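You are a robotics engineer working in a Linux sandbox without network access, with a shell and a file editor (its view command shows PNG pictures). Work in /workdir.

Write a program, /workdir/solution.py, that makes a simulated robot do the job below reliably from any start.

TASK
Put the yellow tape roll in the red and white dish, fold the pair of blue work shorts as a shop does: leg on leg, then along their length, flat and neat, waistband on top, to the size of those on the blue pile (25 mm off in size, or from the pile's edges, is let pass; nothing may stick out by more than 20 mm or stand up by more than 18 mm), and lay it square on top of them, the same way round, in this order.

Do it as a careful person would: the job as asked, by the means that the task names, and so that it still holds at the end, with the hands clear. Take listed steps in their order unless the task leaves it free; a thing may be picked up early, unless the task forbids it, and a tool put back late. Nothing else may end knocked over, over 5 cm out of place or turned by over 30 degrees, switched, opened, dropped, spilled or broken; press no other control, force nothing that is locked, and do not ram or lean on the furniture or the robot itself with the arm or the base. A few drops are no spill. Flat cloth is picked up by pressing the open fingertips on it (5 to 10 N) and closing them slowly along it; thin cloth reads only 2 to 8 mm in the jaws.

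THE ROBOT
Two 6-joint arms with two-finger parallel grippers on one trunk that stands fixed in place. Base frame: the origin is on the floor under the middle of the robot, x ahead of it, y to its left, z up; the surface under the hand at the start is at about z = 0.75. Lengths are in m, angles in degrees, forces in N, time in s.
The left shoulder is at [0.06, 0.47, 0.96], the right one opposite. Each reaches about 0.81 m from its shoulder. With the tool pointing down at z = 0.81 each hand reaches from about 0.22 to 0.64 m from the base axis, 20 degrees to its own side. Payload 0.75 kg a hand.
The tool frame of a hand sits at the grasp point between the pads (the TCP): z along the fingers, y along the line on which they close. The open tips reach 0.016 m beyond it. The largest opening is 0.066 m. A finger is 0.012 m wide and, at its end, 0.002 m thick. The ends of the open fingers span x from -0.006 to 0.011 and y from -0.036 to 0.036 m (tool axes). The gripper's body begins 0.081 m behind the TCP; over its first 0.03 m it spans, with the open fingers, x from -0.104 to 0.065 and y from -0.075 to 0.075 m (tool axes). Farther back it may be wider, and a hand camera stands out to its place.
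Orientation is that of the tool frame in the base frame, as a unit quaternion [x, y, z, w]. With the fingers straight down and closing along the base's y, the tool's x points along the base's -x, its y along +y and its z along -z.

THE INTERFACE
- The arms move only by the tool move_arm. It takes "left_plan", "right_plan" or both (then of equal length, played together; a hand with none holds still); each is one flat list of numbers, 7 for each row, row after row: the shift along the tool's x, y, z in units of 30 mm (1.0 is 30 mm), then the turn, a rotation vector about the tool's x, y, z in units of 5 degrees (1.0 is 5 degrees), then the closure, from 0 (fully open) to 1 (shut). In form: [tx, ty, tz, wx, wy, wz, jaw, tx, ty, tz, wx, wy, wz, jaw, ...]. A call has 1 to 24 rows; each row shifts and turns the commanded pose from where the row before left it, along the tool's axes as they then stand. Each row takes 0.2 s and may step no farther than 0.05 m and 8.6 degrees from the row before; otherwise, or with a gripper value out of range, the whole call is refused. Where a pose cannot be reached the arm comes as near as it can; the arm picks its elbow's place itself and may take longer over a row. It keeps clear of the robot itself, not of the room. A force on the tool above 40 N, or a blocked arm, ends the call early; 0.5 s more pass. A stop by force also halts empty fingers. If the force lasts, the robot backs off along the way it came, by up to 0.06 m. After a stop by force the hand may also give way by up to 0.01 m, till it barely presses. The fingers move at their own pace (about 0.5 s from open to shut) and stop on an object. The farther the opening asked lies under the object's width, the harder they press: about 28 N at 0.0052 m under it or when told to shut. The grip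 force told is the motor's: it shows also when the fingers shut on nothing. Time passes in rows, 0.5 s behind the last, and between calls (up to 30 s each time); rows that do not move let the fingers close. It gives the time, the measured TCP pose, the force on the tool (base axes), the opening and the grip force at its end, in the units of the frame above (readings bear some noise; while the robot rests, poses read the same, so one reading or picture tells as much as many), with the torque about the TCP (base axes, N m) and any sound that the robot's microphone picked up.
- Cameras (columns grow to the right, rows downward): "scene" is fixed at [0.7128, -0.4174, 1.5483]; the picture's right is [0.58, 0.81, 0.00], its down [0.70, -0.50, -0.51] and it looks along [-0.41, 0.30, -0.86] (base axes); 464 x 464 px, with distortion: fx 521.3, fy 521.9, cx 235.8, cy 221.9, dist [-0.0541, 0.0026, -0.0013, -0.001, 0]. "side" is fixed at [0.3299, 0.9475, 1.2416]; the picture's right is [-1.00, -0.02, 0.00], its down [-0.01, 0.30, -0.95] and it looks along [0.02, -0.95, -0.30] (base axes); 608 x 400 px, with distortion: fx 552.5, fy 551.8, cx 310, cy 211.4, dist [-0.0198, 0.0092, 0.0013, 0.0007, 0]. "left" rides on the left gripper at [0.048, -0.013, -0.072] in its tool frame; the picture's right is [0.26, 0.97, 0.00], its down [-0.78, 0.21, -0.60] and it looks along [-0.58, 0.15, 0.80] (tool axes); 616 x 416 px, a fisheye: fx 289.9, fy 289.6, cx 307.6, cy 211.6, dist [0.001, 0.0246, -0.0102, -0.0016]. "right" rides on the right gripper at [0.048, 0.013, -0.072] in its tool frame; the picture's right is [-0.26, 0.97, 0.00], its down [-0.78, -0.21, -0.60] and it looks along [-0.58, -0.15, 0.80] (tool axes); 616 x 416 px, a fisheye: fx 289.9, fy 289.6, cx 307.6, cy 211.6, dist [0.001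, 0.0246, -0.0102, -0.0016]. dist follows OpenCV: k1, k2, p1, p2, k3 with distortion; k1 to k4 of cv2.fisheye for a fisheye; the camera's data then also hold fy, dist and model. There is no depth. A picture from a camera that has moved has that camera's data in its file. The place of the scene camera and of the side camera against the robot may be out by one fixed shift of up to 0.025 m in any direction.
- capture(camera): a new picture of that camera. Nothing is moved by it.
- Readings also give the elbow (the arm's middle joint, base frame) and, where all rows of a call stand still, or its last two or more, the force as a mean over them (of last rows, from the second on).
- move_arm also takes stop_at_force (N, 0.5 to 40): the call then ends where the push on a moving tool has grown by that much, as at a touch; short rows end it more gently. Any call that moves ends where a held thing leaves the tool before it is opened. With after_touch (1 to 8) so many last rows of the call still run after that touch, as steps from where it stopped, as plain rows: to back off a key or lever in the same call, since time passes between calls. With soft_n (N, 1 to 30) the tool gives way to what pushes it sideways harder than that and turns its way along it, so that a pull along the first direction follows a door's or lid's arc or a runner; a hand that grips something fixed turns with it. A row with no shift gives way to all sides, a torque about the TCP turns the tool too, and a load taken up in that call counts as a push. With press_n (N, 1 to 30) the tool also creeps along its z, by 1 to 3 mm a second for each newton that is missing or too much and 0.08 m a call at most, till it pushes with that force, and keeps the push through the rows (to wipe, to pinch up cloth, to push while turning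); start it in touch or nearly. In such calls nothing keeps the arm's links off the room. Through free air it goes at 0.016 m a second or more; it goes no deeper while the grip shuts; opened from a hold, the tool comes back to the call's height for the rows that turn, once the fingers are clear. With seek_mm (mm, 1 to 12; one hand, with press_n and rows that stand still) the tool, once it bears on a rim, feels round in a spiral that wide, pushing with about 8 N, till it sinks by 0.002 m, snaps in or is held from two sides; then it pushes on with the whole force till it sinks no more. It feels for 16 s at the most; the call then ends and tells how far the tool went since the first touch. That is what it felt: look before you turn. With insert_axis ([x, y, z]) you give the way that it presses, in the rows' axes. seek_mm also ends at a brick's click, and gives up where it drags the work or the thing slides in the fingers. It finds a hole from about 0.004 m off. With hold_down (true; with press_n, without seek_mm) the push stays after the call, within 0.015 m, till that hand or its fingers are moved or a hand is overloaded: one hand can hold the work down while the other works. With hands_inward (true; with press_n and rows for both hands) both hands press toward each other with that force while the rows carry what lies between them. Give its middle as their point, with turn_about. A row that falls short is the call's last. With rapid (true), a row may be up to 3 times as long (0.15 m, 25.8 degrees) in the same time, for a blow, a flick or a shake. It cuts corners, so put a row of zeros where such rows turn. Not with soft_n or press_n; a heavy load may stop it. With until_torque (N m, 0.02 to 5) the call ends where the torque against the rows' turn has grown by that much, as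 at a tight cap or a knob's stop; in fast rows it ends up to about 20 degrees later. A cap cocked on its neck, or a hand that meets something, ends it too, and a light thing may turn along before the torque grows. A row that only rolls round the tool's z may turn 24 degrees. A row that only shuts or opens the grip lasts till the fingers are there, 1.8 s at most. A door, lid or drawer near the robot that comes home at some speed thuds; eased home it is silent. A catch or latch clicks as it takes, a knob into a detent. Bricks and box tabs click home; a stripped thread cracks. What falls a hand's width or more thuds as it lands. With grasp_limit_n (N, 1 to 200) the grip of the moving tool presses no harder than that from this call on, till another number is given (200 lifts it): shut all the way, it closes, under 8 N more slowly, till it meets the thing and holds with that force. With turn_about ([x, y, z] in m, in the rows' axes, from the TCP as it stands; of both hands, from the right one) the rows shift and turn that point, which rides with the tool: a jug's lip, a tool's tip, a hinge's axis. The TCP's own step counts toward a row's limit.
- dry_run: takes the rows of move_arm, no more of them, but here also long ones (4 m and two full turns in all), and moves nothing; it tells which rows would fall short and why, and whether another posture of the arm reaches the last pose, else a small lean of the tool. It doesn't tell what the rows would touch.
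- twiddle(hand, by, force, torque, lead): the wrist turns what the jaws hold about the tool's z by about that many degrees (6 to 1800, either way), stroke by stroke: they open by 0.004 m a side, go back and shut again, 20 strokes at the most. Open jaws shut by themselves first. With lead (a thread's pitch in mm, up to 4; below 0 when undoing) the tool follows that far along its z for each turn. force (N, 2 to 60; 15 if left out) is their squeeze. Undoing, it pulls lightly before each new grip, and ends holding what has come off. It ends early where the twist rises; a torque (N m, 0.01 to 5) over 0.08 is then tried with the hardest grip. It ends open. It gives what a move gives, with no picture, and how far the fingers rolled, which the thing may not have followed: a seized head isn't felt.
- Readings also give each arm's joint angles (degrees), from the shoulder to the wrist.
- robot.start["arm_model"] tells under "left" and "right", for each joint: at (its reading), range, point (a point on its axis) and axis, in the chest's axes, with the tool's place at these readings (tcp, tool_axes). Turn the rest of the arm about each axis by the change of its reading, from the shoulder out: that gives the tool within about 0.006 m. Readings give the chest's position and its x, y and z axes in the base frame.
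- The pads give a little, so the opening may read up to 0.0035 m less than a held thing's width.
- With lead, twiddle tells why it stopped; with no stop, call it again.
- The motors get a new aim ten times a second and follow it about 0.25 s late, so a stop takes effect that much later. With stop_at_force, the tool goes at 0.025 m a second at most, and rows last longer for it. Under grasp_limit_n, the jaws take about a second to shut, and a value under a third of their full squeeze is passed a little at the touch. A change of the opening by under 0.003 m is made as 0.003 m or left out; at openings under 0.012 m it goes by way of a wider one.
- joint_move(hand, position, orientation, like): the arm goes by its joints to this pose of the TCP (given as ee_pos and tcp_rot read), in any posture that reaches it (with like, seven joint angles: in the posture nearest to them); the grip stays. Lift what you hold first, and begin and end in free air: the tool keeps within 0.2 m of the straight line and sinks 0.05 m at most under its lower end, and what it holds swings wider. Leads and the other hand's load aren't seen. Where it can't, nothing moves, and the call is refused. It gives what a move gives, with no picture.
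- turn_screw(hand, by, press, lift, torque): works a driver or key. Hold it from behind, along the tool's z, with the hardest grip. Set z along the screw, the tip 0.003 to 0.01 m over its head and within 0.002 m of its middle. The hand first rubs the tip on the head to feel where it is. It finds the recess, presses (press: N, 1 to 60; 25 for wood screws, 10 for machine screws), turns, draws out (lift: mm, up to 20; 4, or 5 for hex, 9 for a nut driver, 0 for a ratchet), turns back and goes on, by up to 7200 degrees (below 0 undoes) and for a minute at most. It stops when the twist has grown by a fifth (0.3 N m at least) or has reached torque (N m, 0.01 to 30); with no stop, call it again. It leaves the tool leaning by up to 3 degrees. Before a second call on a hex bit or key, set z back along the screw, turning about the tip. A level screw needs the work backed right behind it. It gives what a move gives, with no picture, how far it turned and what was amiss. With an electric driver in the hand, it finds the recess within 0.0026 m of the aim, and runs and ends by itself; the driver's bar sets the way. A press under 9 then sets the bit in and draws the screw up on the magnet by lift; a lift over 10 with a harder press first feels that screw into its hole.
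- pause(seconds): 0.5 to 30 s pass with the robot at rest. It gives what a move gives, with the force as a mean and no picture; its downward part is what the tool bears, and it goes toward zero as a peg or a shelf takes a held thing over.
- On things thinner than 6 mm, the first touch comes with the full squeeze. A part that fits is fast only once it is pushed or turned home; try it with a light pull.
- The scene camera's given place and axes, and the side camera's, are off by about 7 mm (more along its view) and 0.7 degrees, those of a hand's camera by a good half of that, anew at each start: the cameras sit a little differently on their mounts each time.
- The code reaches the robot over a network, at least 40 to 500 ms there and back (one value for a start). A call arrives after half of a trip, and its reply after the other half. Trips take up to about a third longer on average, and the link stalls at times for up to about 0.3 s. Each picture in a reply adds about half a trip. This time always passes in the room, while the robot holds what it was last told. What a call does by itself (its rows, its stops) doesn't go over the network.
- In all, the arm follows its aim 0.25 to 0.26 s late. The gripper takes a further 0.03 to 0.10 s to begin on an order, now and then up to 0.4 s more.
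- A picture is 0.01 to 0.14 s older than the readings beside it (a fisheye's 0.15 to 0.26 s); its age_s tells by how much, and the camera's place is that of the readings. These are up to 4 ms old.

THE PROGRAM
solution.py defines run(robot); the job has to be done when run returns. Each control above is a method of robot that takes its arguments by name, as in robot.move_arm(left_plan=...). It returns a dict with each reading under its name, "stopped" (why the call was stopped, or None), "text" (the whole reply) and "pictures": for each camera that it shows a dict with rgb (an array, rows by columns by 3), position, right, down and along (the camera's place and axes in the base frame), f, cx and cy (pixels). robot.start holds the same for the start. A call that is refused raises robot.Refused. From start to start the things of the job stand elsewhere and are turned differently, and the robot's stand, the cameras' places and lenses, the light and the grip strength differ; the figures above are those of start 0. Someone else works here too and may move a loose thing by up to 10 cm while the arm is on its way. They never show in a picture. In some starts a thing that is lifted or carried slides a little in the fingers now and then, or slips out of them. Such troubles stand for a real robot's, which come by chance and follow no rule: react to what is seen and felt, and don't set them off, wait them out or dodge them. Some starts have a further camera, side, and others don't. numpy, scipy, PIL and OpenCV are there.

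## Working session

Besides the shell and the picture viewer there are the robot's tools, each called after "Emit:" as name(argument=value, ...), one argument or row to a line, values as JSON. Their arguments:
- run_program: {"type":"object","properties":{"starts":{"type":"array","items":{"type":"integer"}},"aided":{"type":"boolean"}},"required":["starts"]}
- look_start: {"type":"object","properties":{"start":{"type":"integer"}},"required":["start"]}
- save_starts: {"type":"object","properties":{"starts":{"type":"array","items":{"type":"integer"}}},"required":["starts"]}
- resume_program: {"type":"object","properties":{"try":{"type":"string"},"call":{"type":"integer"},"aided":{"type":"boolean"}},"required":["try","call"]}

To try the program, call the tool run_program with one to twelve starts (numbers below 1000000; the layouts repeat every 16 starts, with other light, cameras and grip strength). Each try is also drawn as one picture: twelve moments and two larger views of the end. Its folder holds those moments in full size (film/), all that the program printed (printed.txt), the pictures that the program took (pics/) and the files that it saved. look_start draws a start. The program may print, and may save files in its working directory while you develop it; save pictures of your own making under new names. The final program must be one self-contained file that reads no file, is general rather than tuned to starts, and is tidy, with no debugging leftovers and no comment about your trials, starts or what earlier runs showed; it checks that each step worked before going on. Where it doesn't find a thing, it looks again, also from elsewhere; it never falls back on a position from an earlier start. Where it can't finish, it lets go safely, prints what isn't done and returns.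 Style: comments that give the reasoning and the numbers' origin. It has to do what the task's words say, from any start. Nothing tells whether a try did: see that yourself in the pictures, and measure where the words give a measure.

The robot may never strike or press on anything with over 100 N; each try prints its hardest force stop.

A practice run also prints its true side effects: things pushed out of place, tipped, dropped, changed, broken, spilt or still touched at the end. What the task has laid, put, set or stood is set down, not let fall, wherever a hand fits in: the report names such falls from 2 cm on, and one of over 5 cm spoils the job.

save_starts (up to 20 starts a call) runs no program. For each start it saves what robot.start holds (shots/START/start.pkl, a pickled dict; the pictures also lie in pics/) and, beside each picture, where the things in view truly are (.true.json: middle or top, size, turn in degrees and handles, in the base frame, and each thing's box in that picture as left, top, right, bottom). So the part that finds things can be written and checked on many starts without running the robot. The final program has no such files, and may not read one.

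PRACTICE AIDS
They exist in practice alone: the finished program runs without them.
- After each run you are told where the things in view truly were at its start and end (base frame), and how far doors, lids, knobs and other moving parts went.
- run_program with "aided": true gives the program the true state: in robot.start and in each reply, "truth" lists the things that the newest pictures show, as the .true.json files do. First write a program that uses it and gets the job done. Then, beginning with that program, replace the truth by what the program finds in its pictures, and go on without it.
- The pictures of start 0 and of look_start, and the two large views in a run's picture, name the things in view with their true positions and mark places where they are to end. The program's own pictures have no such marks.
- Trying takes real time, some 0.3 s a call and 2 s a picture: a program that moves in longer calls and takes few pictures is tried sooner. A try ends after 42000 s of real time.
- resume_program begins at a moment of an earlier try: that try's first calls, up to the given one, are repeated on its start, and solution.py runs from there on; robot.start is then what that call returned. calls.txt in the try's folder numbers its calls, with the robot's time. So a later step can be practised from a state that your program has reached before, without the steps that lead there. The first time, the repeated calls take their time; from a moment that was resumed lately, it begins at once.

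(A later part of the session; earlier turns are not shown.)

```bash
cd /workdir; wc -l src/*.py; cat src/f_pile.py
```

```text
  175 src/a_base.py
  277 src/b_vision.py
  231 src/c_arms.py
  138 src/d_tape.py
  248 src/e_fold.py
  101 src/f_pile.py
   33 src/g_run.py
 1203 total
# ---------------------------------------------------------------- onto the pile
# Only the left hand gets to the pile. Hanging from one hand the shorts would fall into pleats, so
# they are drawn there by their lifted corner and steered like a trailer.

MIDDLE = np.array([0.131, -0.155])   # of the folded shorts' weight, in their frame
TOW_GRIP = np.array([0.022, -0.044])   # the left hand's place in that frame; the jaws hold the first 22 mm upright
SWING = 3            # lifted over the pile's corner, the shorts swing this much farther than a trailer would
RUN_IN = 0.34        # twice the way from the middle to the grip, which leaves a tenth of a heading's error
SET_HEIGHT = PILE_TOP + 0.04
# The grip's height by the way that is left. The legs sag under the top half, and the pile's waist
# corner, 0.3 m before the end, would catch in them; so they are lifted well over it.
TOW_HEIGHTS = np.array([(0, SET_HEIGHT), (0.07, 0.855), (0.12, 0.855), (0.19, 0.915), (0.32, 0.915), (0.4, 0.855)])
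# Where the cloth stands highest: along the cross fold and at both ends of the waistband. Each pat
# has its u and v, its yaw, its opening and the thickness of the cloth there, pressed flat.
PATS = ((0.022, -0.05, 0, 0.06, 0.005), (0.018, -0.045, 0, 0.026, 0.005), (0.018, -0.14, 0, 0.06, 0.005),
        (0.018, -0.235, 0, 0.06, 0.004), (0.016, -0.235, 0, 0.026, 0.004),
        (0.248, -0.182, -90, 0.026, 0.0), (0.255, -0.032, 0, 0.04, 0.0))


def tow_pose(place, angle, height):
    """The hand turns with the shorts, but stays 15 degrees short of its wrist's stop at 175."""
    yaw = max(angle - 90, heading_of(place[:2] - SHOULDER['left'][:2]) - 160)
    return reaching('left', xyz(place, height), tool(yaw))


def tow_plan(start, pile):
    """The hand's poses on a way that ends square on the pile.

    It has two straight legs. On the long last one the shorts swing into line whatever went before.
    """
    axis, length = heading_of(TOW_GRIP - MIDDLE), np.linalg.norm(TOW_GRIP - MIDDLE)

    def headings(places):
        angles = [LAID.angle]
        for step in np.diff(places, axis=0):
            angles.append(trailing(angles[-1] + axis, step, length) - axis)
        return angles

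    end = pile.to_base(TOW_GRIP)
    bends = [end - RUN_IN * unit(pile.angle + axis + lag) for lag in np.arange(-10, 35, 0.25)]
    bend = min(bends, key=lambda bend: abs(wrap(headings([start, bend, end])[-1] + SWING - pile.angle)))
    places = np.vstack([np.linspace(start, bend, 7)[:-1], np.linspace(bend, end, 15)])
    to_go = np.r_[np.cumsum(np.linalg.norm(np.diff(places[::-1], axis=0), axis=1))[::-1], 0]
    return [tow_pose(*step) for step in zip(places, headings(places), np.interp(to_go, *TOW_HEIGHTS.T))]


def follow_pile(arms, pile):
    """Look at the pile's corner just ahead of the hand; from so near, its u is sure to 3 mm."""
    views = [arms.look('left')]
    corner, seen = fit_shape(views, PILE_CORNER, search_shape(views, PILE_CORNER, pile, 0.05, 4), (0.03, 2), 0.012)
    if seen < 0.12:
        return pile
    ahead = pile.to_own(corner.origin)[0]
    # More than the far look can err by means that the cloth has dragged the top pair. That turns
    # it too, so its middle has gone less far, and more along the hand's way, than its corner.
    dragged = max(0.0, -ahead - 0.008)
    return Frame(pile.to_base((0.8 * ahead, 0.5 * dragged)), pile.angle)


def draw_onto_pile(arms, pile):
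    """Gives the pile's frame as it was last seen."""
    poses = tow_plan(arms.place('left')[:2], pile)
    for leg in (poses[:7], poses[7:-1]):
        arms.move({'left': leg}, speed=0.15)
        check_grips(arms, ['left'])
    pile = follow_pile(arms, pile)
    end = tow_pose(pile.to_base(TOW_GRIP), pile.angle, SET_HEIGHT)
    arms.move({'left': [end]}, speed=0.1)
    arms.settle({'left': end}, 0.003)
    arms.grip({'left': 0.033})
    arms.move({'left': [tow_pose(pile.to_base(TOW_GRIP + (back, 0)), pile.angle, SET_HEIGHT + rise)
                        for back, rise in ((-0.01, 0.045), (0.0, 0.065))]})
    return pile


def pat(arms, pile, u, v, yaw, opening, thickness):
    """Press the cloth down with both fingertips; stroking it would pull the layers apart."""
    pose = reaching('left', *tips_at(pile.at(u, v, PILE_TOP + thickness), tool(pile.angle + yaw)))
    arms.move({'left': [raised(pose, 0.06)]}, openings={'left': opening})
    arms.move({'left': [raised(pose, 0.02), pose]}, speed=0.08, touching=True)
    arms.grip({'left': opening}, 2)
    arms.move({'left': [raised(pose, 0.06)]})


def check_pile(arms, pile):
    """Seen from above, the heap has to show the pile's outline and no cloth far outside it."""
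    arms.move({'left': [(pile.at(0.14, -0.05, 1.1), tool(pile.angle - 90))]}, openings={'left': OPEN})
    view = arms.look('left')
    _, seen = fit_shape([view], HEAP, pile, slack=(0.01, 2))
    points = pile.to_own(Border(view, HEAP).points())
    points = points[np.linalg.norm(points - FOLDED.mean(0), axis=1) < 0.4]
    outside = [-cv2.pointPolygonTest(FOLDED.astype(np.float32), tuple(point), True) for point in points]
    if seen < 0.4 or np.percentile(outside, 97) > 0.03:   # 25 mm, and 5 for the measuring
        raise Failed('cloth shows beyond the edges of the pile')


def lay_on_pile(arms, pile):
    pile = draw_onto_pile(arms, pile)
    for where in PATS:
        pat(arms, pile, *where)
    check_pile(arms, pile)
```

```bash
cd /workdir; cat tmp/dlat.py; cat tmp/tow3.py; cat tmp/fin.py; cat dev/g5.py; cat dev/hook.py; cat src/g_run.py
```

```text
import sys,re; sys.path.insert(0,'dev')
from off import *
mm=lambda a:np.round(np.array(a)*1000).astype(int).tolist()
rows=[]
for run in map(int,sys.argv[1:]):
  for s in starts(run):
    try: L=log(run,s)
    except Exception: continue
    P=[o for o in truths(L,'folded pair of blue work shorts') if o['centre'][2]>0.77]
    D=[e for e in L if e[0].startswith('move draw_onto_pile')]
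    if not D: continue
    fr=lambda o:Frame(np.array(o['centre'][:2])+turned([-0.139,0.1585],o['yaw']+90),o['yaw']+90)
    p0=fr(P[0]); moved=np.linalg.norm(np.array(P[-1]['centre'][:2])-P[0]['centre'][:2])
    pts=[(p0.to_own(np.array(e[1]['left_ee_pos'][:2])),e[1]['left_ee_pos'][2]) for e in D]
    b=[q for q,z in pts if z>0.87 and q[0]>0.15][0]; e_=[q for q,z in pts if z<0.86 and q[0]<0.1][0]
    d=(e_-b)/np.linalg.norm(e_-b); c=np.array([0.267,-0.196])-b
    lat=-(d[0]*c[1]-d[1]*c[0])
    # shorts at the bend
    k=[e for e,(q,z) in zip(D,pts) if z>0.87 and q[0]>0.15][0]
    o=[o for o in k[1].get('truth',[]) if o['name'].startswith('pair')]
    oc=[mm(p0.to_own(np.array(q[:2]))-b) for q in o[0]['own_corners'][:3]+[o[0]['neck']]] if o else ''
    rows.append((lat,'%d/%d lay %2d lat %.0f way %.1f zb %.0f moved %.0f'%(run,s,s%16,lat*1000,heading_of(d),k[1]['left_ee_pos'][2]*1000,moved*1000),oc))
for r in sorted(rows): print(r[1],r[2])
import sys,re; sys.path.insert(0,'dev')
from off import *
run=int(sys.argv[1]); mm=lambda a:np.round(np.array(a)*1000).astype(int).tolist()
NOM=np.array([(0.004,-0.004),(0.004,-0.285),(0.276,-0.006),(0.278,-0.197),(0.198,-0.317)])
def rigid(A,B):
    a=A-A.mean(0);b=B-B.mean(0); ang=np.degrees(np.arctan2((a[:,0]*b[:,1]-a[:,1]*b[:,0]).sum(),(a*b).sum())); return ang,B.mean(0)-A.mean(0),turned(b,-ang)-a
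fr=lambda o:Frame(np.array(o['centre'][:2])+turned([-0.139,0.1585],o['yaw']+90),o['yaw']+90)
def marks(o,p):
    E=p.to_own(np.array(o['corners'])[:,:2]); C=p.to_own(np.array(o['own_corners']+[o['neck']])[:,:2])
    near=lambda q:E[np.linalg.norm(E-q,axis=1).argmin()]
    return np.array([near(NOM[0]),near(NOM[1]),C[4],C[2],C[1]])
if __name__=='__main__':
  for s in starts(run):
    L=log(run,s); P=[o for o in truths(L,'folded pair of blue work shorts') if o['centre'][2]>0.77]; p=fr(P[0])
    moved=[]
    for e in L:
        for o in e[1].get('truth',[]):
            if o['name'].startswith('folded') and o['centre'][2]>0.77 and 'right' in e[0]: moved.append(int(round(1000*np.linalg.norm(np.array(o['centre'])-P[0]['centre']))))
    S={e[0].split()[2]:o for e in L if e[0].startswith('cap') for o in e[1].get('truth',[]) if o['name'].startswith('pair')}
    if 'placed' not in S: print(s,'-'); continue
    a,c,res=rigid(NOM,marks(list(S.values())[-1],p)); a0,c0,_=rigid(NOM,marks(S['placed'],p))
    rel=[e for e in L if e[0].startswith('move draw_onto_pile') and e[1]['left_gripper_width']>0.02][0][1]['left_ee_pos']
    print(s,'pile %.3f %.3f %2.0f'%(*P[0]['centre'][:2],p.angle),'angle %.1f (%.1f)'%(a,a0),'centre',mm(c),mm(c0),'tcp',mm(p.to_own(rel[:2])),'res',str(mm(res)).replace(', ',','),'moved',moved[-11:-4] if max(moved)>1 else '')
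# usage: fin.py run : final state in the pile's frame (mm), heights along the way
import sys,re; sys.path.insert(0,'dev')
from off import *
run=int(sys.argv[1]); mm=lambda a:np.round(np.array(a)*1000).astype(int).tolist()
for s in starts(run):
    try: L=log(run,s)
    except Exception: print(s,'no log'); continue
    txt=open(f'runs/{run:03d}_start{s}/dbg.txt').read()
    S=[(e[0].split()[2].split(':')[0],o) for e in L if e[0].startswith('cap') for o in e[1].get('truth',[]) if o['name'].startswith('pair')]
    P=[o for o in truths(L,'folded pair of blue work shorts') if o['centre'][2]>0.77]
    fr=lambda o:Frame(np.array(o['centre'][:2])+turned([-0.139,0.1585],o['yaw']+90),o['yaw']+90)
    p0,p=fr(P[0]),fr(P[-1]); o=S[-1][1]
    m=re.findall(r"fit PILE guess .*? -> \[ *([\d.]+) +([\d.]+) *\] (-?[\d.]+) seen [\d.]+ left",txt)
    f=Frame(list(map(float,m[-1][:2])),float(m[-1][2]))
    var=re.search('variant(.*)',txt); 
    print('==',s,var.group(1) if var else '','pile moved',mm(np.array(P[-1]['centre'][:2])-P[0]['centre'][:2]),P[-1]['yaw']-P[0]['yaw'],'fit err',mm(p0.to_own(f.to_base((0.139,-0.158)))-(0.139,-0.158)),'%.1f'%(f.angle-p0.angle), 'FAILED '+txt.strip().split('\n')[-1] if 'Traceback' in txt else '')
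    own=lambda q:mm(np.r_[p.to_own(q[:2]),q[2]-0.782])
    print('   ext',[own(q) for q in o['corners']],'hemL,R',*[own(q) for q in o['own_corners'][:2]],'waistR,L',*[own(q) for q in o['own_corners'][2:]],'neck',own(o['neck']))
    seq=[]
    for t,o in S:
        if t in('released','find_strip'): x='%s %d/%d'%(t[:6],*mm([o['own_corners'][3][2]-0.75,o['top_z']-0.75]))
        elif t in('placed','end') or t.startswith('pat'): x='%s %d/%d'%(t,*mm([o['own_corners'][3][2]-0.782,o['top_z']-0.782]))
        else: continue
        if x not in seq: seq.append(x)
    print('   ',', '.join(seq))

def _after(name, tag, *cams):
    fn = globals()[name]
    def wrapped(arms, *a, **k):
        r = fn(arms, *a, **k); dbg('==', name, *([r] if isinstance(r, np.ndarray) else [r.origin, r.angle] if isinstance(r, Frame) else [])); snap(arms, tag, *cams); return r
    globals()[name] = wrapped
_after('lay_flap', 'released', 'left')
_after('follow_pile', 'followed')
_after('check_fold', 'folded', 'left')
_after('draw_onto_pile', 'placed', 'right')
_after('pat', 'pat', 'right')
_run = run
def _body(robot):
    try: _run(robot)
    finally: dbg('mounts', {h: np.round(np.array(m) * 1000, 1).tolist() for h, m in _ARMS[-1].mounts.items()})
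run = _wrap_run(_body)

# ================================================================ practice only
import pickle as _pickle, inspect as _inspect, time as _time, traceback as _tb
np.set_printoptions(precision=3, suppress=True, linewidth=200)
_LOG = []; _T = {}; _T0 = _time.time(); _ARMS = []
def dbg(*a):
    with open('dbg.txt', 'a') as f: print(*a, file=f)
_LOW = ('send', 'move', 'settle', 'grip', 'shut', 'press', 'look', 'move_arm', 'capture', 'pause', '_where', 'wrapped', '<listcomp>', '<dictcomp>', '<genexpr>', 'snap')
def _where():
    f = _inspect.currentframe(); names = []
    while f is not None and f.f_code.co_name in _LOW: names.append(f.f_code.co_name); f = f.f_back
    return '%s:%d' % (f.f_code.co_name, f.f_lineno), names[-1]
class _Proxy:
    def __init__(s, robot): s.r = robot; s.start = robot.start; s.Refused = robot.Refused; s.last = robot.start; s.n = 0; s.tag = None; s.note(robot.start)
    def note(s, r):
        for o in r.get('truth', []):
            if o['name'].startswith('folded') and o['centre'][2] < 0.766: continue
            _T[o['name']] = o
    def move_arm(s, **kw):
        r = s.last = s.r.move_arm(**kw); s.n += 1; w, how = _where()
        opts = {k: v for k, v in kw.items() if not k.endswith('_plan')}
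        _LOG.append(('move ' + w, {k: v for k, v in r.items() if k != 'text'}, opts))
        for h in HANDS:
            if h + '_plan' in kw:
                p = np.array(r[h + '_ee_pos']); d = np.round((p - _ARMS[-1].aim[h][0]) * 1000).astype(int) if _ARMS else ''
                dbg('%3d t=%.1f(%d) %s %s %s n=%d p=%s d=%s F=%s w=%.4f g=%.0f %s %s' % (s.n, r['t'], _time.time() - _T0, w, how, h[0].upper(), len(kw[h + '_plan']) // 7, p, d, np.round(r[h + '_contact_force']).astype(int), r[h + '_gripper_width'], r[h + '_grip_force'], ' '.join('%s=%s' % (k, np.round(v, 2)) for k, v in opts.items()), ('STOP ' + str(r['stopped'])[:70]) if r['stopped'] else ' '.join('SHORT %s %s' % (k[:5], v) for k, v in r.items() if 'out of reach' in k)))
        return r
    def pause(s, **kw): s.n += 1; s.last = s.r.pause(**kw); return s.last
    def capture(s, camera):
        r = s.r.capture(camera=camera); s.n += 1; s.note(r); tag = s.tag or _where()[0]
        r = dict(r, state={k: v for k, v in s.last.items() if k not in ('pictures', 'text')})
        if _ARMS: r['twist'] = _ARMS[-1].twist(camera, _ARMS[-1].place(camera)) if camera in HANDS else _ARMS[-1].scene_error
        _LOG.append(('cap %s %s' % (camera, tag), r))
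        o = [o for o in r.get('truth', []) if o['name'] == 'pair of blue work shorts']
        dbg('%3d cap %s %s' % (s.n, camera, tag), *(('corners', o[0]['own_corners'], 'top', o[0]['top_z'], 'neck', o[0].get('neck'), 'ext', o[0].get('corners')) if o else ()))
        return r
def snap(arms, tag, *cams):
    arms.robot.tag = tag
    for c in cams:
        try: arms.robot.capture(camera=c)
        except arms.robot.Refused: pass
    arms.robot.tag = None
_init = Arms.__init__
def _new_init(self, robot): _init(self, robot); _ARMS.append(self)
Arms.__init__ = _new_init
_fit = fit_shape
def fit_shape(views, shape, guess, *a, **k):
    f, seen = _fit(views, shape, guess, *a, **k)
    name = ([n for n, v in globals().items() if v is shape] + ['?'])[0]
    dbg('    fit', name, 'guess', guess.origin, '%.1f' % guess.angle, '->', f.origin, '%.1f' % f.angle, 'seen %.2f' % seen, *['%s w=%s dp=%s' % (v.camera, np.round(np.degrees(v.error[:3]), 1), np.round(v.error[3:] * 1000)) for v in views])
    return f, seen
def _finder(fn, name):
    def wrapped(view, *a, **k):
        p = fn(view, *a, **k); t = _T.get(name)
        dbg('    find', name, view.camera, p, '' if p is None or t is None else 'err %s' % np.round((p - t['centre'][:2]) * 1000))
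        return p
    return wrapped
find_tape = _finder(find_tape, 'yellow tape roll'); find_dish = _finder(find_dish, 'red and white dish')
_TAPES = [(0.468,-0.373),(0.492,-0.317),(0.426,-0.334),(0.533,-0.314),(0.529,-0.353),(0.545,-0.309),(0.515,-0.305),(0.46,-0.39),(0.447,-0.381),(0.459,-0.309),(0.472,-0.365),(0.499,-0.321),(0.495,-0.333),(0.482,-0.406),(0.553,-0.302),(0.499,-0.348)]
def _layout():
    o = _T.get('yellow tape roll')
    return 0 if o is None else int(np.argmin([np.hypot(o['centre'][0] - x, o['centre'][1] - y) for x, y in _TAPES]))
def _wrap_run(body):
    def run(robot):
        p = _Proxy(robot)
        try: body(p)
        except Exception: dbg(_tb.format_exc()); print(_tb.format_exc()[-300:])
        finally: _pickle.dump(_LOG, open('log.pkl', 'wb'))
    return run
# ---------------------------------------------------------------- the job

def let_go(arms):
    """Set down whatever is held and take the hands clear."""
    for hand in HANDS:
        if arms.holds(hand):
            low = reaching(hand, xyz(arms.place(hand), TAPE_GRIP + TIP), arms.pose(hand)[1])
            arms.move({hand: [low]}, touching=True, stop_at_force=15)
            arms.grip({hand: 0.033})
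    for hand in HANDS:
        arms.lift([hand], max(0.0, 0.95 - arms.place(hand)[2]))


def run(robot):
    arms = Arms(robot)
    to_do = ['putting the tape roll in the dish', 'folding the shorts leg on leg',
             'folding them along their length', 'laying them square on the pile']
    try:
        survey(arms, PILE_VIEW[0], (0.38, -0.36, 1.1))
        put_tape_in_dish(arms)
        to_do.pop(0)
        shorts = fold_leg_on_leg(arms, survey(arms, (0.4, 0.22, 1.1), (0.4, -0.22, 1.1)))
        pile = find_pile(arms)
        strip = find_strip(arms, shorts)
        to_do.pop(0)
        fold_along_length(arms, strip)
        to_do.pop(0)
        lay_on_pile(arms, pile)
    except (Failed, robot.Refused) as trouble:
        print(f'Not done: {"; ".join(to_do)}. Reason: {trouble}.')
        let_go(arms)
    else:
        print('The tape roll is in the dish and the shorts lie folded on the pile.')
```

```bash
cd /workdir; cat src/a_base.py src/c_arms.py
```

```text
"""Put the tape roll in the dish, fold the shorts and lay them on the pile.

Lengths are in m and angles in degrees; headings count from the base's x toward its y.
"""
import re

import cv2
import numpy as np
from scipy.optimize import least_squares
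from scipy.spatial.transform import Rotation

HANDS = ('left', 'right')
SHOULDER = {'left': np.array([0.06, 0.47, 0.96]), 'right': np.array([0.06, -0.47, 0.96])}
TABLE = 0.75
OPEN = 0.066         # largest opening
TIP = 0.016          # the fingertips reach this far beyond the TCP
WRIST = 0.2          # from the wrist's axis to the TCP
REACH = 0.582        # shoulder to wrist; the links add up to 0.606, the rest keeps the elbow bent
UP = np.array([0.0, 0.0, 1.0])


class Failed(Exception):
    """A step did not work, even when it was tried again."""


# ---------------------------------------------------------------- geometry

def unit(heading):
    return np.array([np.cos(np.radians(heading)), np.sin(np.radians(heading))])


def heading_of(vector):
    return np.degrees(np.arctan2(vector[1], vector[0]))


def wrap(angle):
    return (angle + 180) % 360 - 180


def turned(points, angle):
    c, s = unit(angle)
    return np.asarray(points, float) @ np.array([[c, s], [-s, c]])


def xyz(xy, z=0.0):
    return np.array([xy[0], xy[1], z])


def rotation(vector):
    return Rotation.from_rotvec(vector).as_matrix()


def leaning(lean, toward):
    """The rotation that swings downward fingers by `lean` toward a heading."""
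    return rotation(xyz(unit(toward - 90)) * np.radians(lean))


def tool(yaw, lean=0.0, toward=None):
    """Fingers down, the camera looking toward `yaw` and the jaws closing across that heading."""
    down = rotation(UP * np.radians(yaw)) @ np.diag([-1.0, 1.0, -1.0])
    return leaning(lean, yaw if toward is None else toward) @ down


def in_reach(hand, position, axes, reach=REACH):
    return np.linalg.norm(position - WRIST * axes[:, 2] - SHOULDER[hand]) <= reach


def reaching(hand, position, axes, toward=None, reach=REACH):
    """The pose with the fingers leaning, away from the shoulder if not told, just as far as the reach needs."""
    position = np.array(position, float)
    toward = heading_of(position - SHOULDER[hand]) if toward is None else toward
    for lean in range(65):
        leant = leaning(lean, toward) @ axes
        if in_reach(hand, position, leant, reach):
            break
    return position, leant


def tips_at(point, axes, side=0.0):
    """The pose that puts the fingertips on a point; their middle lies 3 mm along the tool's x."""
    return point - axes @ [0.003, side, TIP], axes


def raised(pose, height):
    return pose[0] + height * UP, pose[1]


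def trailing(axis, step, length):
    """The heading of a cloth's axis after its front was drawn by a step: it swings into line like a trailer."""
    way = heading_of(step)
    lag = np.tan(np.radians(wrap(way - axis)) / 2) * np.exp(-np.linalg.norm(step) / length)
    return way - 2 * np.degrees(np.arctan(lag))


class Frame:
    """A place and a heading on the table."""

    def __init__(self, origin, angle):
        self.origin = np.array(origin[:2], float)
        self.angle = float(angle)

    def to_base(self, points):
        return self.origin + turned(points, self.angle)

    def to_own(self, points):
        return turned(np.asarray(points, float) - self.origin, -self.angle)

    def at(self, u, v, z):
        return xyz(self.to_base([u, v]), z)


class Shape:
    """An outline, counter-clockwise in its own frame, and the heights of its bottom and top."""

    def __init__(self, corners, bottom, top):
        self.corners = np.array(corners, float)
        self.heights = (bottom, top)
        sides = np.diff(self.corners, axis=0)
        self.lengths = np.linalg.norm(sides, axis=1)
        self.along = sides / self.lengths[:, None]
        self.normals = turned(self.along, -90)

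    def nearest(self, points, normals):
        """For each edge point: the nearest side that faces its way, and the distance to it."""
        offsets = points[:, None] - self.corners[:-1]
        run = np.clip((offsets * self.along).sum(2), 0, self.lengths)
        distance = np.linalg.norm(offsets - run[..., None] * self.along, axis=2)
        distance[normals @ self.normals.T < 0.6] = 1.0
        return distance.argmin(1), distance.min(1)

    def coverage(self, points, within=0.012):
        """The length of outline that has edge points near it."""
        marks = np.concatenate([start + np.arange(0.005, length, 0.01)[:, None] * along
                                for start, length, along in zip(self.corners, self.lengths, self.along)])
        if not len(points):
            return 0.0
        return 0.01 * np.sum(np.linalg.norm(marks[:, None] - points, axis=2).min(1) < within)


# ---------------------------------------------------------------- the things' shapes
# The outlines were traced in the hand cameras' pictures. In the shorts' frame u runs from the
# middle of the hem to the waistband and v to the left of that.

LENGTH = 0.48
HEM = 0.317          # half width at the hem
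WAIST = 0.194        # half width at the waistband
SIDE = np.array([(0, HEM), (0.168, 0.299), (0.188, 0.283), (0.215, 0.283), (0.28, 0.268),
                 (0.34, 0.247), (0.40, 0.217), (0.44, 0.195), (LENGTH, WAIST)])
INSEAM = np.array([(0.188, 0), (0.181, 0.010), (0.165, 0.018), (0, 0.036)])
RIGHT_HALF = np.vstack([INSEAM, SIDE, [(LENGTH, 0)]]) * [1, -1]
SHORTS = Shape(np.vstack([RIGHT_HALF, RIGHT_HALF[-2::-1] * [1, -1]]), 0.752, 0.754)
LOWER_HALF = Shape(np.vstack([[(0, -0.1)], SIDE * [1, -1], [(LENGTH, -0.08)]]), 0.752, 0.754)
STRIP = Shape(np.vstack([RIGHT_HALF, RIGHT_HALF[:1]]), 0.752, 0.758)
# The two corners that are picked up, each with its origin in the corner.
HEM_CORNER = Shape([(0.07, -0.0075), (0, 0), (0, -0.05)], 0.752, 0.754)
WAIST_CORNER = Shape([(0, -0.08), (0, 0), (-0.04, 0.001), (-0.08, 0.023), (-0.14, 0.053)], 0.752, 0.758)
# Folded, the origin is where the two folds meet; u runs to the waistband, the notch is at -v.
FOLDED = np.array([(0, 0), (0, -0.285), (0.034, -0.299), (0.202, -0.317), (0.202, -0.215),
                   (0.238, -0.195), (0.278, -0.194), (0.278, 0), (0, 0)])
PILE_TOP = 0.782
PILE = Shape([(0.006, -0.004), (-0.006, -0.274), (0.005, -0.286), (0.04, -0.297), (0.175, -0.306),
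              (0.197, -0.286), (0.197, -0.212), (0.22, -0.201), (0.267, -0.196), (0.272, -0.003),
              (0.006, -0.004)], 0.754, 0.778)
PILE_CORNER = Shape([(0.16, -0.006), (0.006, -0.006), (0.003, -0.12)], 0.754, 0.78)
HEAP = Shape(FOLDED, 0.756, 0.8)   # the pile with the new pair on it
# The sides that stay on the table while the folded pair is drawn by its corner.
TRAILING_SIDES = Shape(np.vstack([[(0, -0.2)], FOLDED[1:-2], [(0.278, -0.05)]]), 0.753, 0.762)

TAPE_RADII = (0.017, 0.031)
TAPE_HEIGHT = 0.019
DISH_RADIUS = 0.06
DISH_RIM = 0.785
DISH_FLOOR = 0.758


# ---------------------------------------------------------------- the arms

STICKING = np.radians(0.9)   # friction keeps the shoulder this far behind its aim
STICKING_TORQUE = 2.4        # N m, which is what that much lag presses with
CLOTH_GRIP = 24              # N, a little under the gripper's usual 28


def turn_between(start, end):
    """The rotation vector, in the first tool's axes, that leads to the second."""
    return Rotation.from_matrix(start.T @ end).as_rotvec()


def upper_arm_angle(hand, position, axes):
    wrist = position - WRIST * axes[:, 2] - SHOULDER[hand]
    distance = np.linalg.norm(wrist)
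    return np.degrees(np.arcsin(wrist[2] / distance) + np.arccos(min(distance / 0.606, 1)))


def shoulder_lag(hand, position):
    """How far the TCP would rise if the shoulder rose by its lag."""
    offset = position - SHOULDER[hand]
    return STICKING * np.cross(xyz(unit(heading_of(offset) - 90)), offset)


class Arms:
    """Takes the hands to poses (position, axes) and takes pictures.

    A hand truly stands turned by several degrees from its reading, enough to lift one open finger
    8 mm off the table. Fits to the shorts measure that twist; all poses given here allow for it.
    """

    def __init__(self, robot):
        self.robot = robot
        self.reading = robot.start
        self.aim = {hand: self.told(hand) for hand in HANDS}
        self.lead = dict.fromkeys(HANDS, 0.0)   # how many shoulder lags the command lies above the aim
        self.opening = dict.fromkeys(HANDS, OPEN)
        self.strength = 0.0                     # the hardest grip so far, which is that on the tape roll
        self.twists = {hand: [(SHOULDER[hand], np.zeros(3), np.radians([4.0, 4.0, 4.0]))] for hand in HANDS}
        self.mounts = {hand: [] for hand in HANDS}
        self.scene_error = (np.zeros(6), np.r_[np.radians([0.8] * 3), [0.015] * 3])
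        for hand in HANDS:
            if hand in robot.start['pictures']:
                self.hand_view(hand, robot.start['pictures'][hand])

    def told(self, hand):
        return (np.array(self.reading[hand + '_ee_pos']),
                Rotation.from_quat(self.reading[hand + '_tcp_rot']).as_matrix())

    def twist(self, hand, position):
        """The twist expected at a place and its doubt; it drifts by some 4 degrees a metre."""
        weights = np.array([1 / (doubt ** 2 + np.radians(4 * np.linalg.norm(position - place)) ** 2)
                            for place, _, doubt in self.twists[hand]])
        twist = (weights * [twist for _, twist, _ in self.twists[hand]]).sum(0) / weights.sum(0)
        return twist, np.hypot(weights.max(0) ** -0.5, np.radians(0.5))

    def pose(self, hand):
        position, axes = self.told(hand)
        return position, rotation(self.twist(hand, position)[0]) @ axes

    def place(self, hand):
        return self.told(hand)[0]

    def width(self, hand):
        return self.reading[hand + '_gripper_width']

    def holds(self, hand, least=0.0008):
        """Free fingers read under 0.3 N, and fingers shut on nothing no width."""
        return self.width(hand) > least and self.reading[hand + '_grip_force'] > 0.8

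    def hand_view(self, hand, picture):
        pose, mounts = self.told(hand), self.mounts[hand]
        twist, doubt = self.twist(hand, pose[0])
        view = View(hand, picture, np.r_[twist, 0, 0, 0], np.r_[doubt, [0.003] * 3], pose, self.width(hand))
        if self.width(hand) > 0.06 and len(mounts) < 3:
            mount = mount_error(view, pose, self.width(hand))
            mounts.extend([] if mount is None else [mount])
        if mounts:
            view.told += pose[1] @ np.median(mounts, 0)
        return view

    def look(self, camera):
        picture = self.robot.capture(camera=camera)['pictures'][camera]
        return self.hand_view(camera, picture) if camera in HANDS else View(camera, picture, *self.scene_error)

    def learn(self, view):
        """Keep what a fit has shown about a camera."""
        if view.camera in HANDS:
            self.twists[view.camera].append((view.pivot, view.error[:3], view.doubt[:3]))
        else:
            self.scene_error = (view.error, np.hypot(view.doubt, np.r_[np.radians([0.1] * 3), [0.001] * 3]))

    def correct_aim(self, hand, share, turn_share=0.0):
        """Count the next rows from a share of the way to where the hand is, to make up for what it lacks."""
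        (position, axes), (told, told_axes) = self.aim[hand], self.told(hand)
        self.aim[hand] = (position + share * (told - position),
                          axes @ rotation(turn_share * turn_between(axes, told_axes)))

    def send(self, rows, **options):
        """Play the rows. If a stop or a row out of reach ends that early, give that row's index."""
        for first in range(0, len(next(iter(rows.values()))), 24):
            plans = {hand + '_plan': np.ravel(own[first:first + 24]).tolist() for hand, own in rows.items()}
            self.reading = self.robot.move_arm(**plans, **options)
            self.strength = max(self.strength, *(self.reading[hand + '_grip_force'] for hand in HANDS))
            ending = self.reading['stopped'] or next((text for name, text in self.reading.items() if 'out of reach' in name), '')
            for hand in rows:
                if ending:
                    self.aim[hand] = self.told(hand)
                if self.reading['stopped']:   # the robot counts on from where it stopped
                    self.lead[hand] = 0.0
                elif 'press_n' in options:    # its command has crept on under the surface
                    self.correct_aim(hand, UP)
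                    lever = np.linalg.norm((self.place(hand) - SHOULDER[hand])[:2])
                    self.lead[hand] = -1 - options['press_n'] * lever / STICKING_TORQUE
            if ending:
                row = re.search(r'row (\d+)', ending)
                return first + (int(row.group(1)) - 1 if row else 0)
        return None

    def step_to(self, hand, position, axes, pressing):
        """Move the aim to a pose; give the shift, the turn and the axes that the command starts from."""
        axes = rotation(-self.twist(hand, position)[0]) @ axes
        start, start_axes = self.aim[hand]
        shift = position - start
        if pressing:
            shift[2] = 0
        else:
            rise = upper_arm_angle(hand, position, axes) - upper_arm_angle(hand, start, start_axes)
            lead = np.clip(np.clip(self.lead[hand], -1, 1) + rise / 0.4, -1, 1)
            shift += lead * shoulder_lag(hand, position) - self.lead[hand] * shoulder_lag(hand, start)
            self.lead[hand] = lead
        self.aim[hand] = (position, axes)
        return shift, turn_between(start_axes, axes), start_axes

    def by_way_of(self, stage):
        """The stage, after one halfway to it if a wrist would swing out of reach in between."""
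        halfway = {hand: ((self.aim[hand][0] + position) / 2, axes @ rotation(turn_between(axes, self.aim[hand][1]) / 2))
                   for hand, (position, axes) in stage.items()}
        if all(in_reach(hand, *pose, REACH + 0.008) for hand, pose in halfway.items()):
            return [stage]
        return [{hand: reaching(hand, *pose) for hand, pose in halfway.items()}, stage]

    def rows_to(self, stage, speed, pressing):
        steps = {hand: self.step_to(hand, *pose, pressing) for hand, pose in stage.items()}
        # A row takes 0.2 s and may turn by 8.6 degrees; its units are 30 mm and 5 degrees.
        count = int(np.ceil(max(max(np.linalg.norm(shift) / (0.2 * speed), np.degrees(np.linalg.norm(turn)) / 8.4, 1)
                                for shift, turn, _ in steps.values())))
        return [{hand: [*shift / count @ axes @ rotation(turn * row / count) / 0.03,
                        *np.degrees(turn) / count / 5, 1 - self.opening[hand] / OPEN]
                 for hand, (shift, turn, axes) in steps.items()} for row in range(count)]

    def move(self, ways, speed=0.24, openings=None, touching=False, **options):
        """Take hands through their lists of poses, in step. It ends early at a force, or if a grip is lost."""
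        self.opening.update(openings or {})
        pressing = 'press_n' in options
        stages = [{hand: way[min(index, len(way) - 1)] for hand, way in ways.items()}
                  for index in range(max(map(len, ways.values())))]
        for attempt in range(1, 5):
            rows = [(index, row) for index, stage in enumerate(stages) for part in self.by_way_of(stage)
                    for row in self.rows_to(part, speed, pressing)]
            last = self.send({hand: [row[hand] for _, row in rows] for hand in ways}, **options)
            if last is None:
                break
            stopped = self.reading['stopped']
            if stopped and not ('held thing' in stopped and all(self.holds(hand) for hand in ways if not self.opening[hand])):
                return
            if last == len(rows) - 1:
                return
            stages = stages[rows[last + 1][0]:]
            if not stopped and len(stages) > 1:   # a pose on the way may lean farther
                stages[0] = {hand: reaching(hand, *pose, reach=REACH - 0.01 * attempt) for hand, pose in stages[0].items()}
        if not (touching or pressing):
            for hand in ways:
                self.correct_aim(hand, 0.6, 0.15)

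    def settle(self, poses, within=0.004):
        """Make up for what the hands still lack of these poses."""
        for _ in range(2):
            off = [hand for hand in poses if np.linalg.norm(self.place(hand) - poses[hand][0]) > within]
            if not off:
                return
            for hand in off:
                self.correct_aim(hand, 1.0)
            self.move({hand: [poses[hand]] for hand in off})

    def grip(self, openings, rows=1, **options):
        """Change the openings in so many even steps, with the hands at rest."""
        plans = {hand: [[0] * 6 + [1 - step / OPEN] for step in np.linspace(self.opening[hand], opening, rows + 1)[1:]]
                 for hand, opening in openings.items()}
        self.opening.update(openings)
        return self.send(plans, **options)

    def shut(self, hands, rows=1, **options):
        """Shut the fingers; a call can end before they are there."""
        for _ in range(3):
            if self.grip(dict.fromkeys(hands, 0.0), rows, **options) is None and max(map(self.width, hands)) < 0.02:
                return
            rows = 1

    def clamp(self, hands):
        """Cloth gives way after the first touch and the grip goes slack, unless that is asked for by force.

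        A force only counts if it is less than the fingers' full strength.
        """
        self.shut(hands, grasp_limit_n=min(CLOTH_GRIP, 0.8 * self.strength))

    def touch(self, poses, force, **options):
        """Come straight down on these poses and creep on till the fingertips bear with that force."""
        self.settle({hand: raised(pose, 0.016) for hand, pose in poses.items()}, 0.005)
        self.move({hand: [pose] for hand, pose in poses.items()}, speed=0.12, touching=True)
        for _ in range(5):
            before = {hand: self.place(hand)[2] for hand in poses}
            self.grip({hand: self.opening[hand] for hand in poses}, 4, press_n=force, **options)
            # A joint that sticks in mid-air stands still too, so the height has to be right as well.
            if all(before[hand] - 0.004 < self.place(hand)[2] < poses[hand][0][2] + 0.009 for hand in poses):
                return

    def approach(self, poses, opening):
        self.move({hand: [raised(pose, 0.06), raised(pose, 0.016)] for hand, pose in poses.items()},
                  openings=dict.fromkeys(poses, opening))

    def pinch(self, poses, opening, force, rows):
        """Gather flat cloth into a ridge under each of these poses."""
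        self.approach(poses, opening)
        self.touch(poses, force)
        self.shut(poses, rows, press_n=force)
        self.clamp(poses)

    def lift(self, hands, height):
        self.move({hand: [reaching(hand, *raised(self.pose(hand), height))] for hand in hands}, speed=0.16)
```

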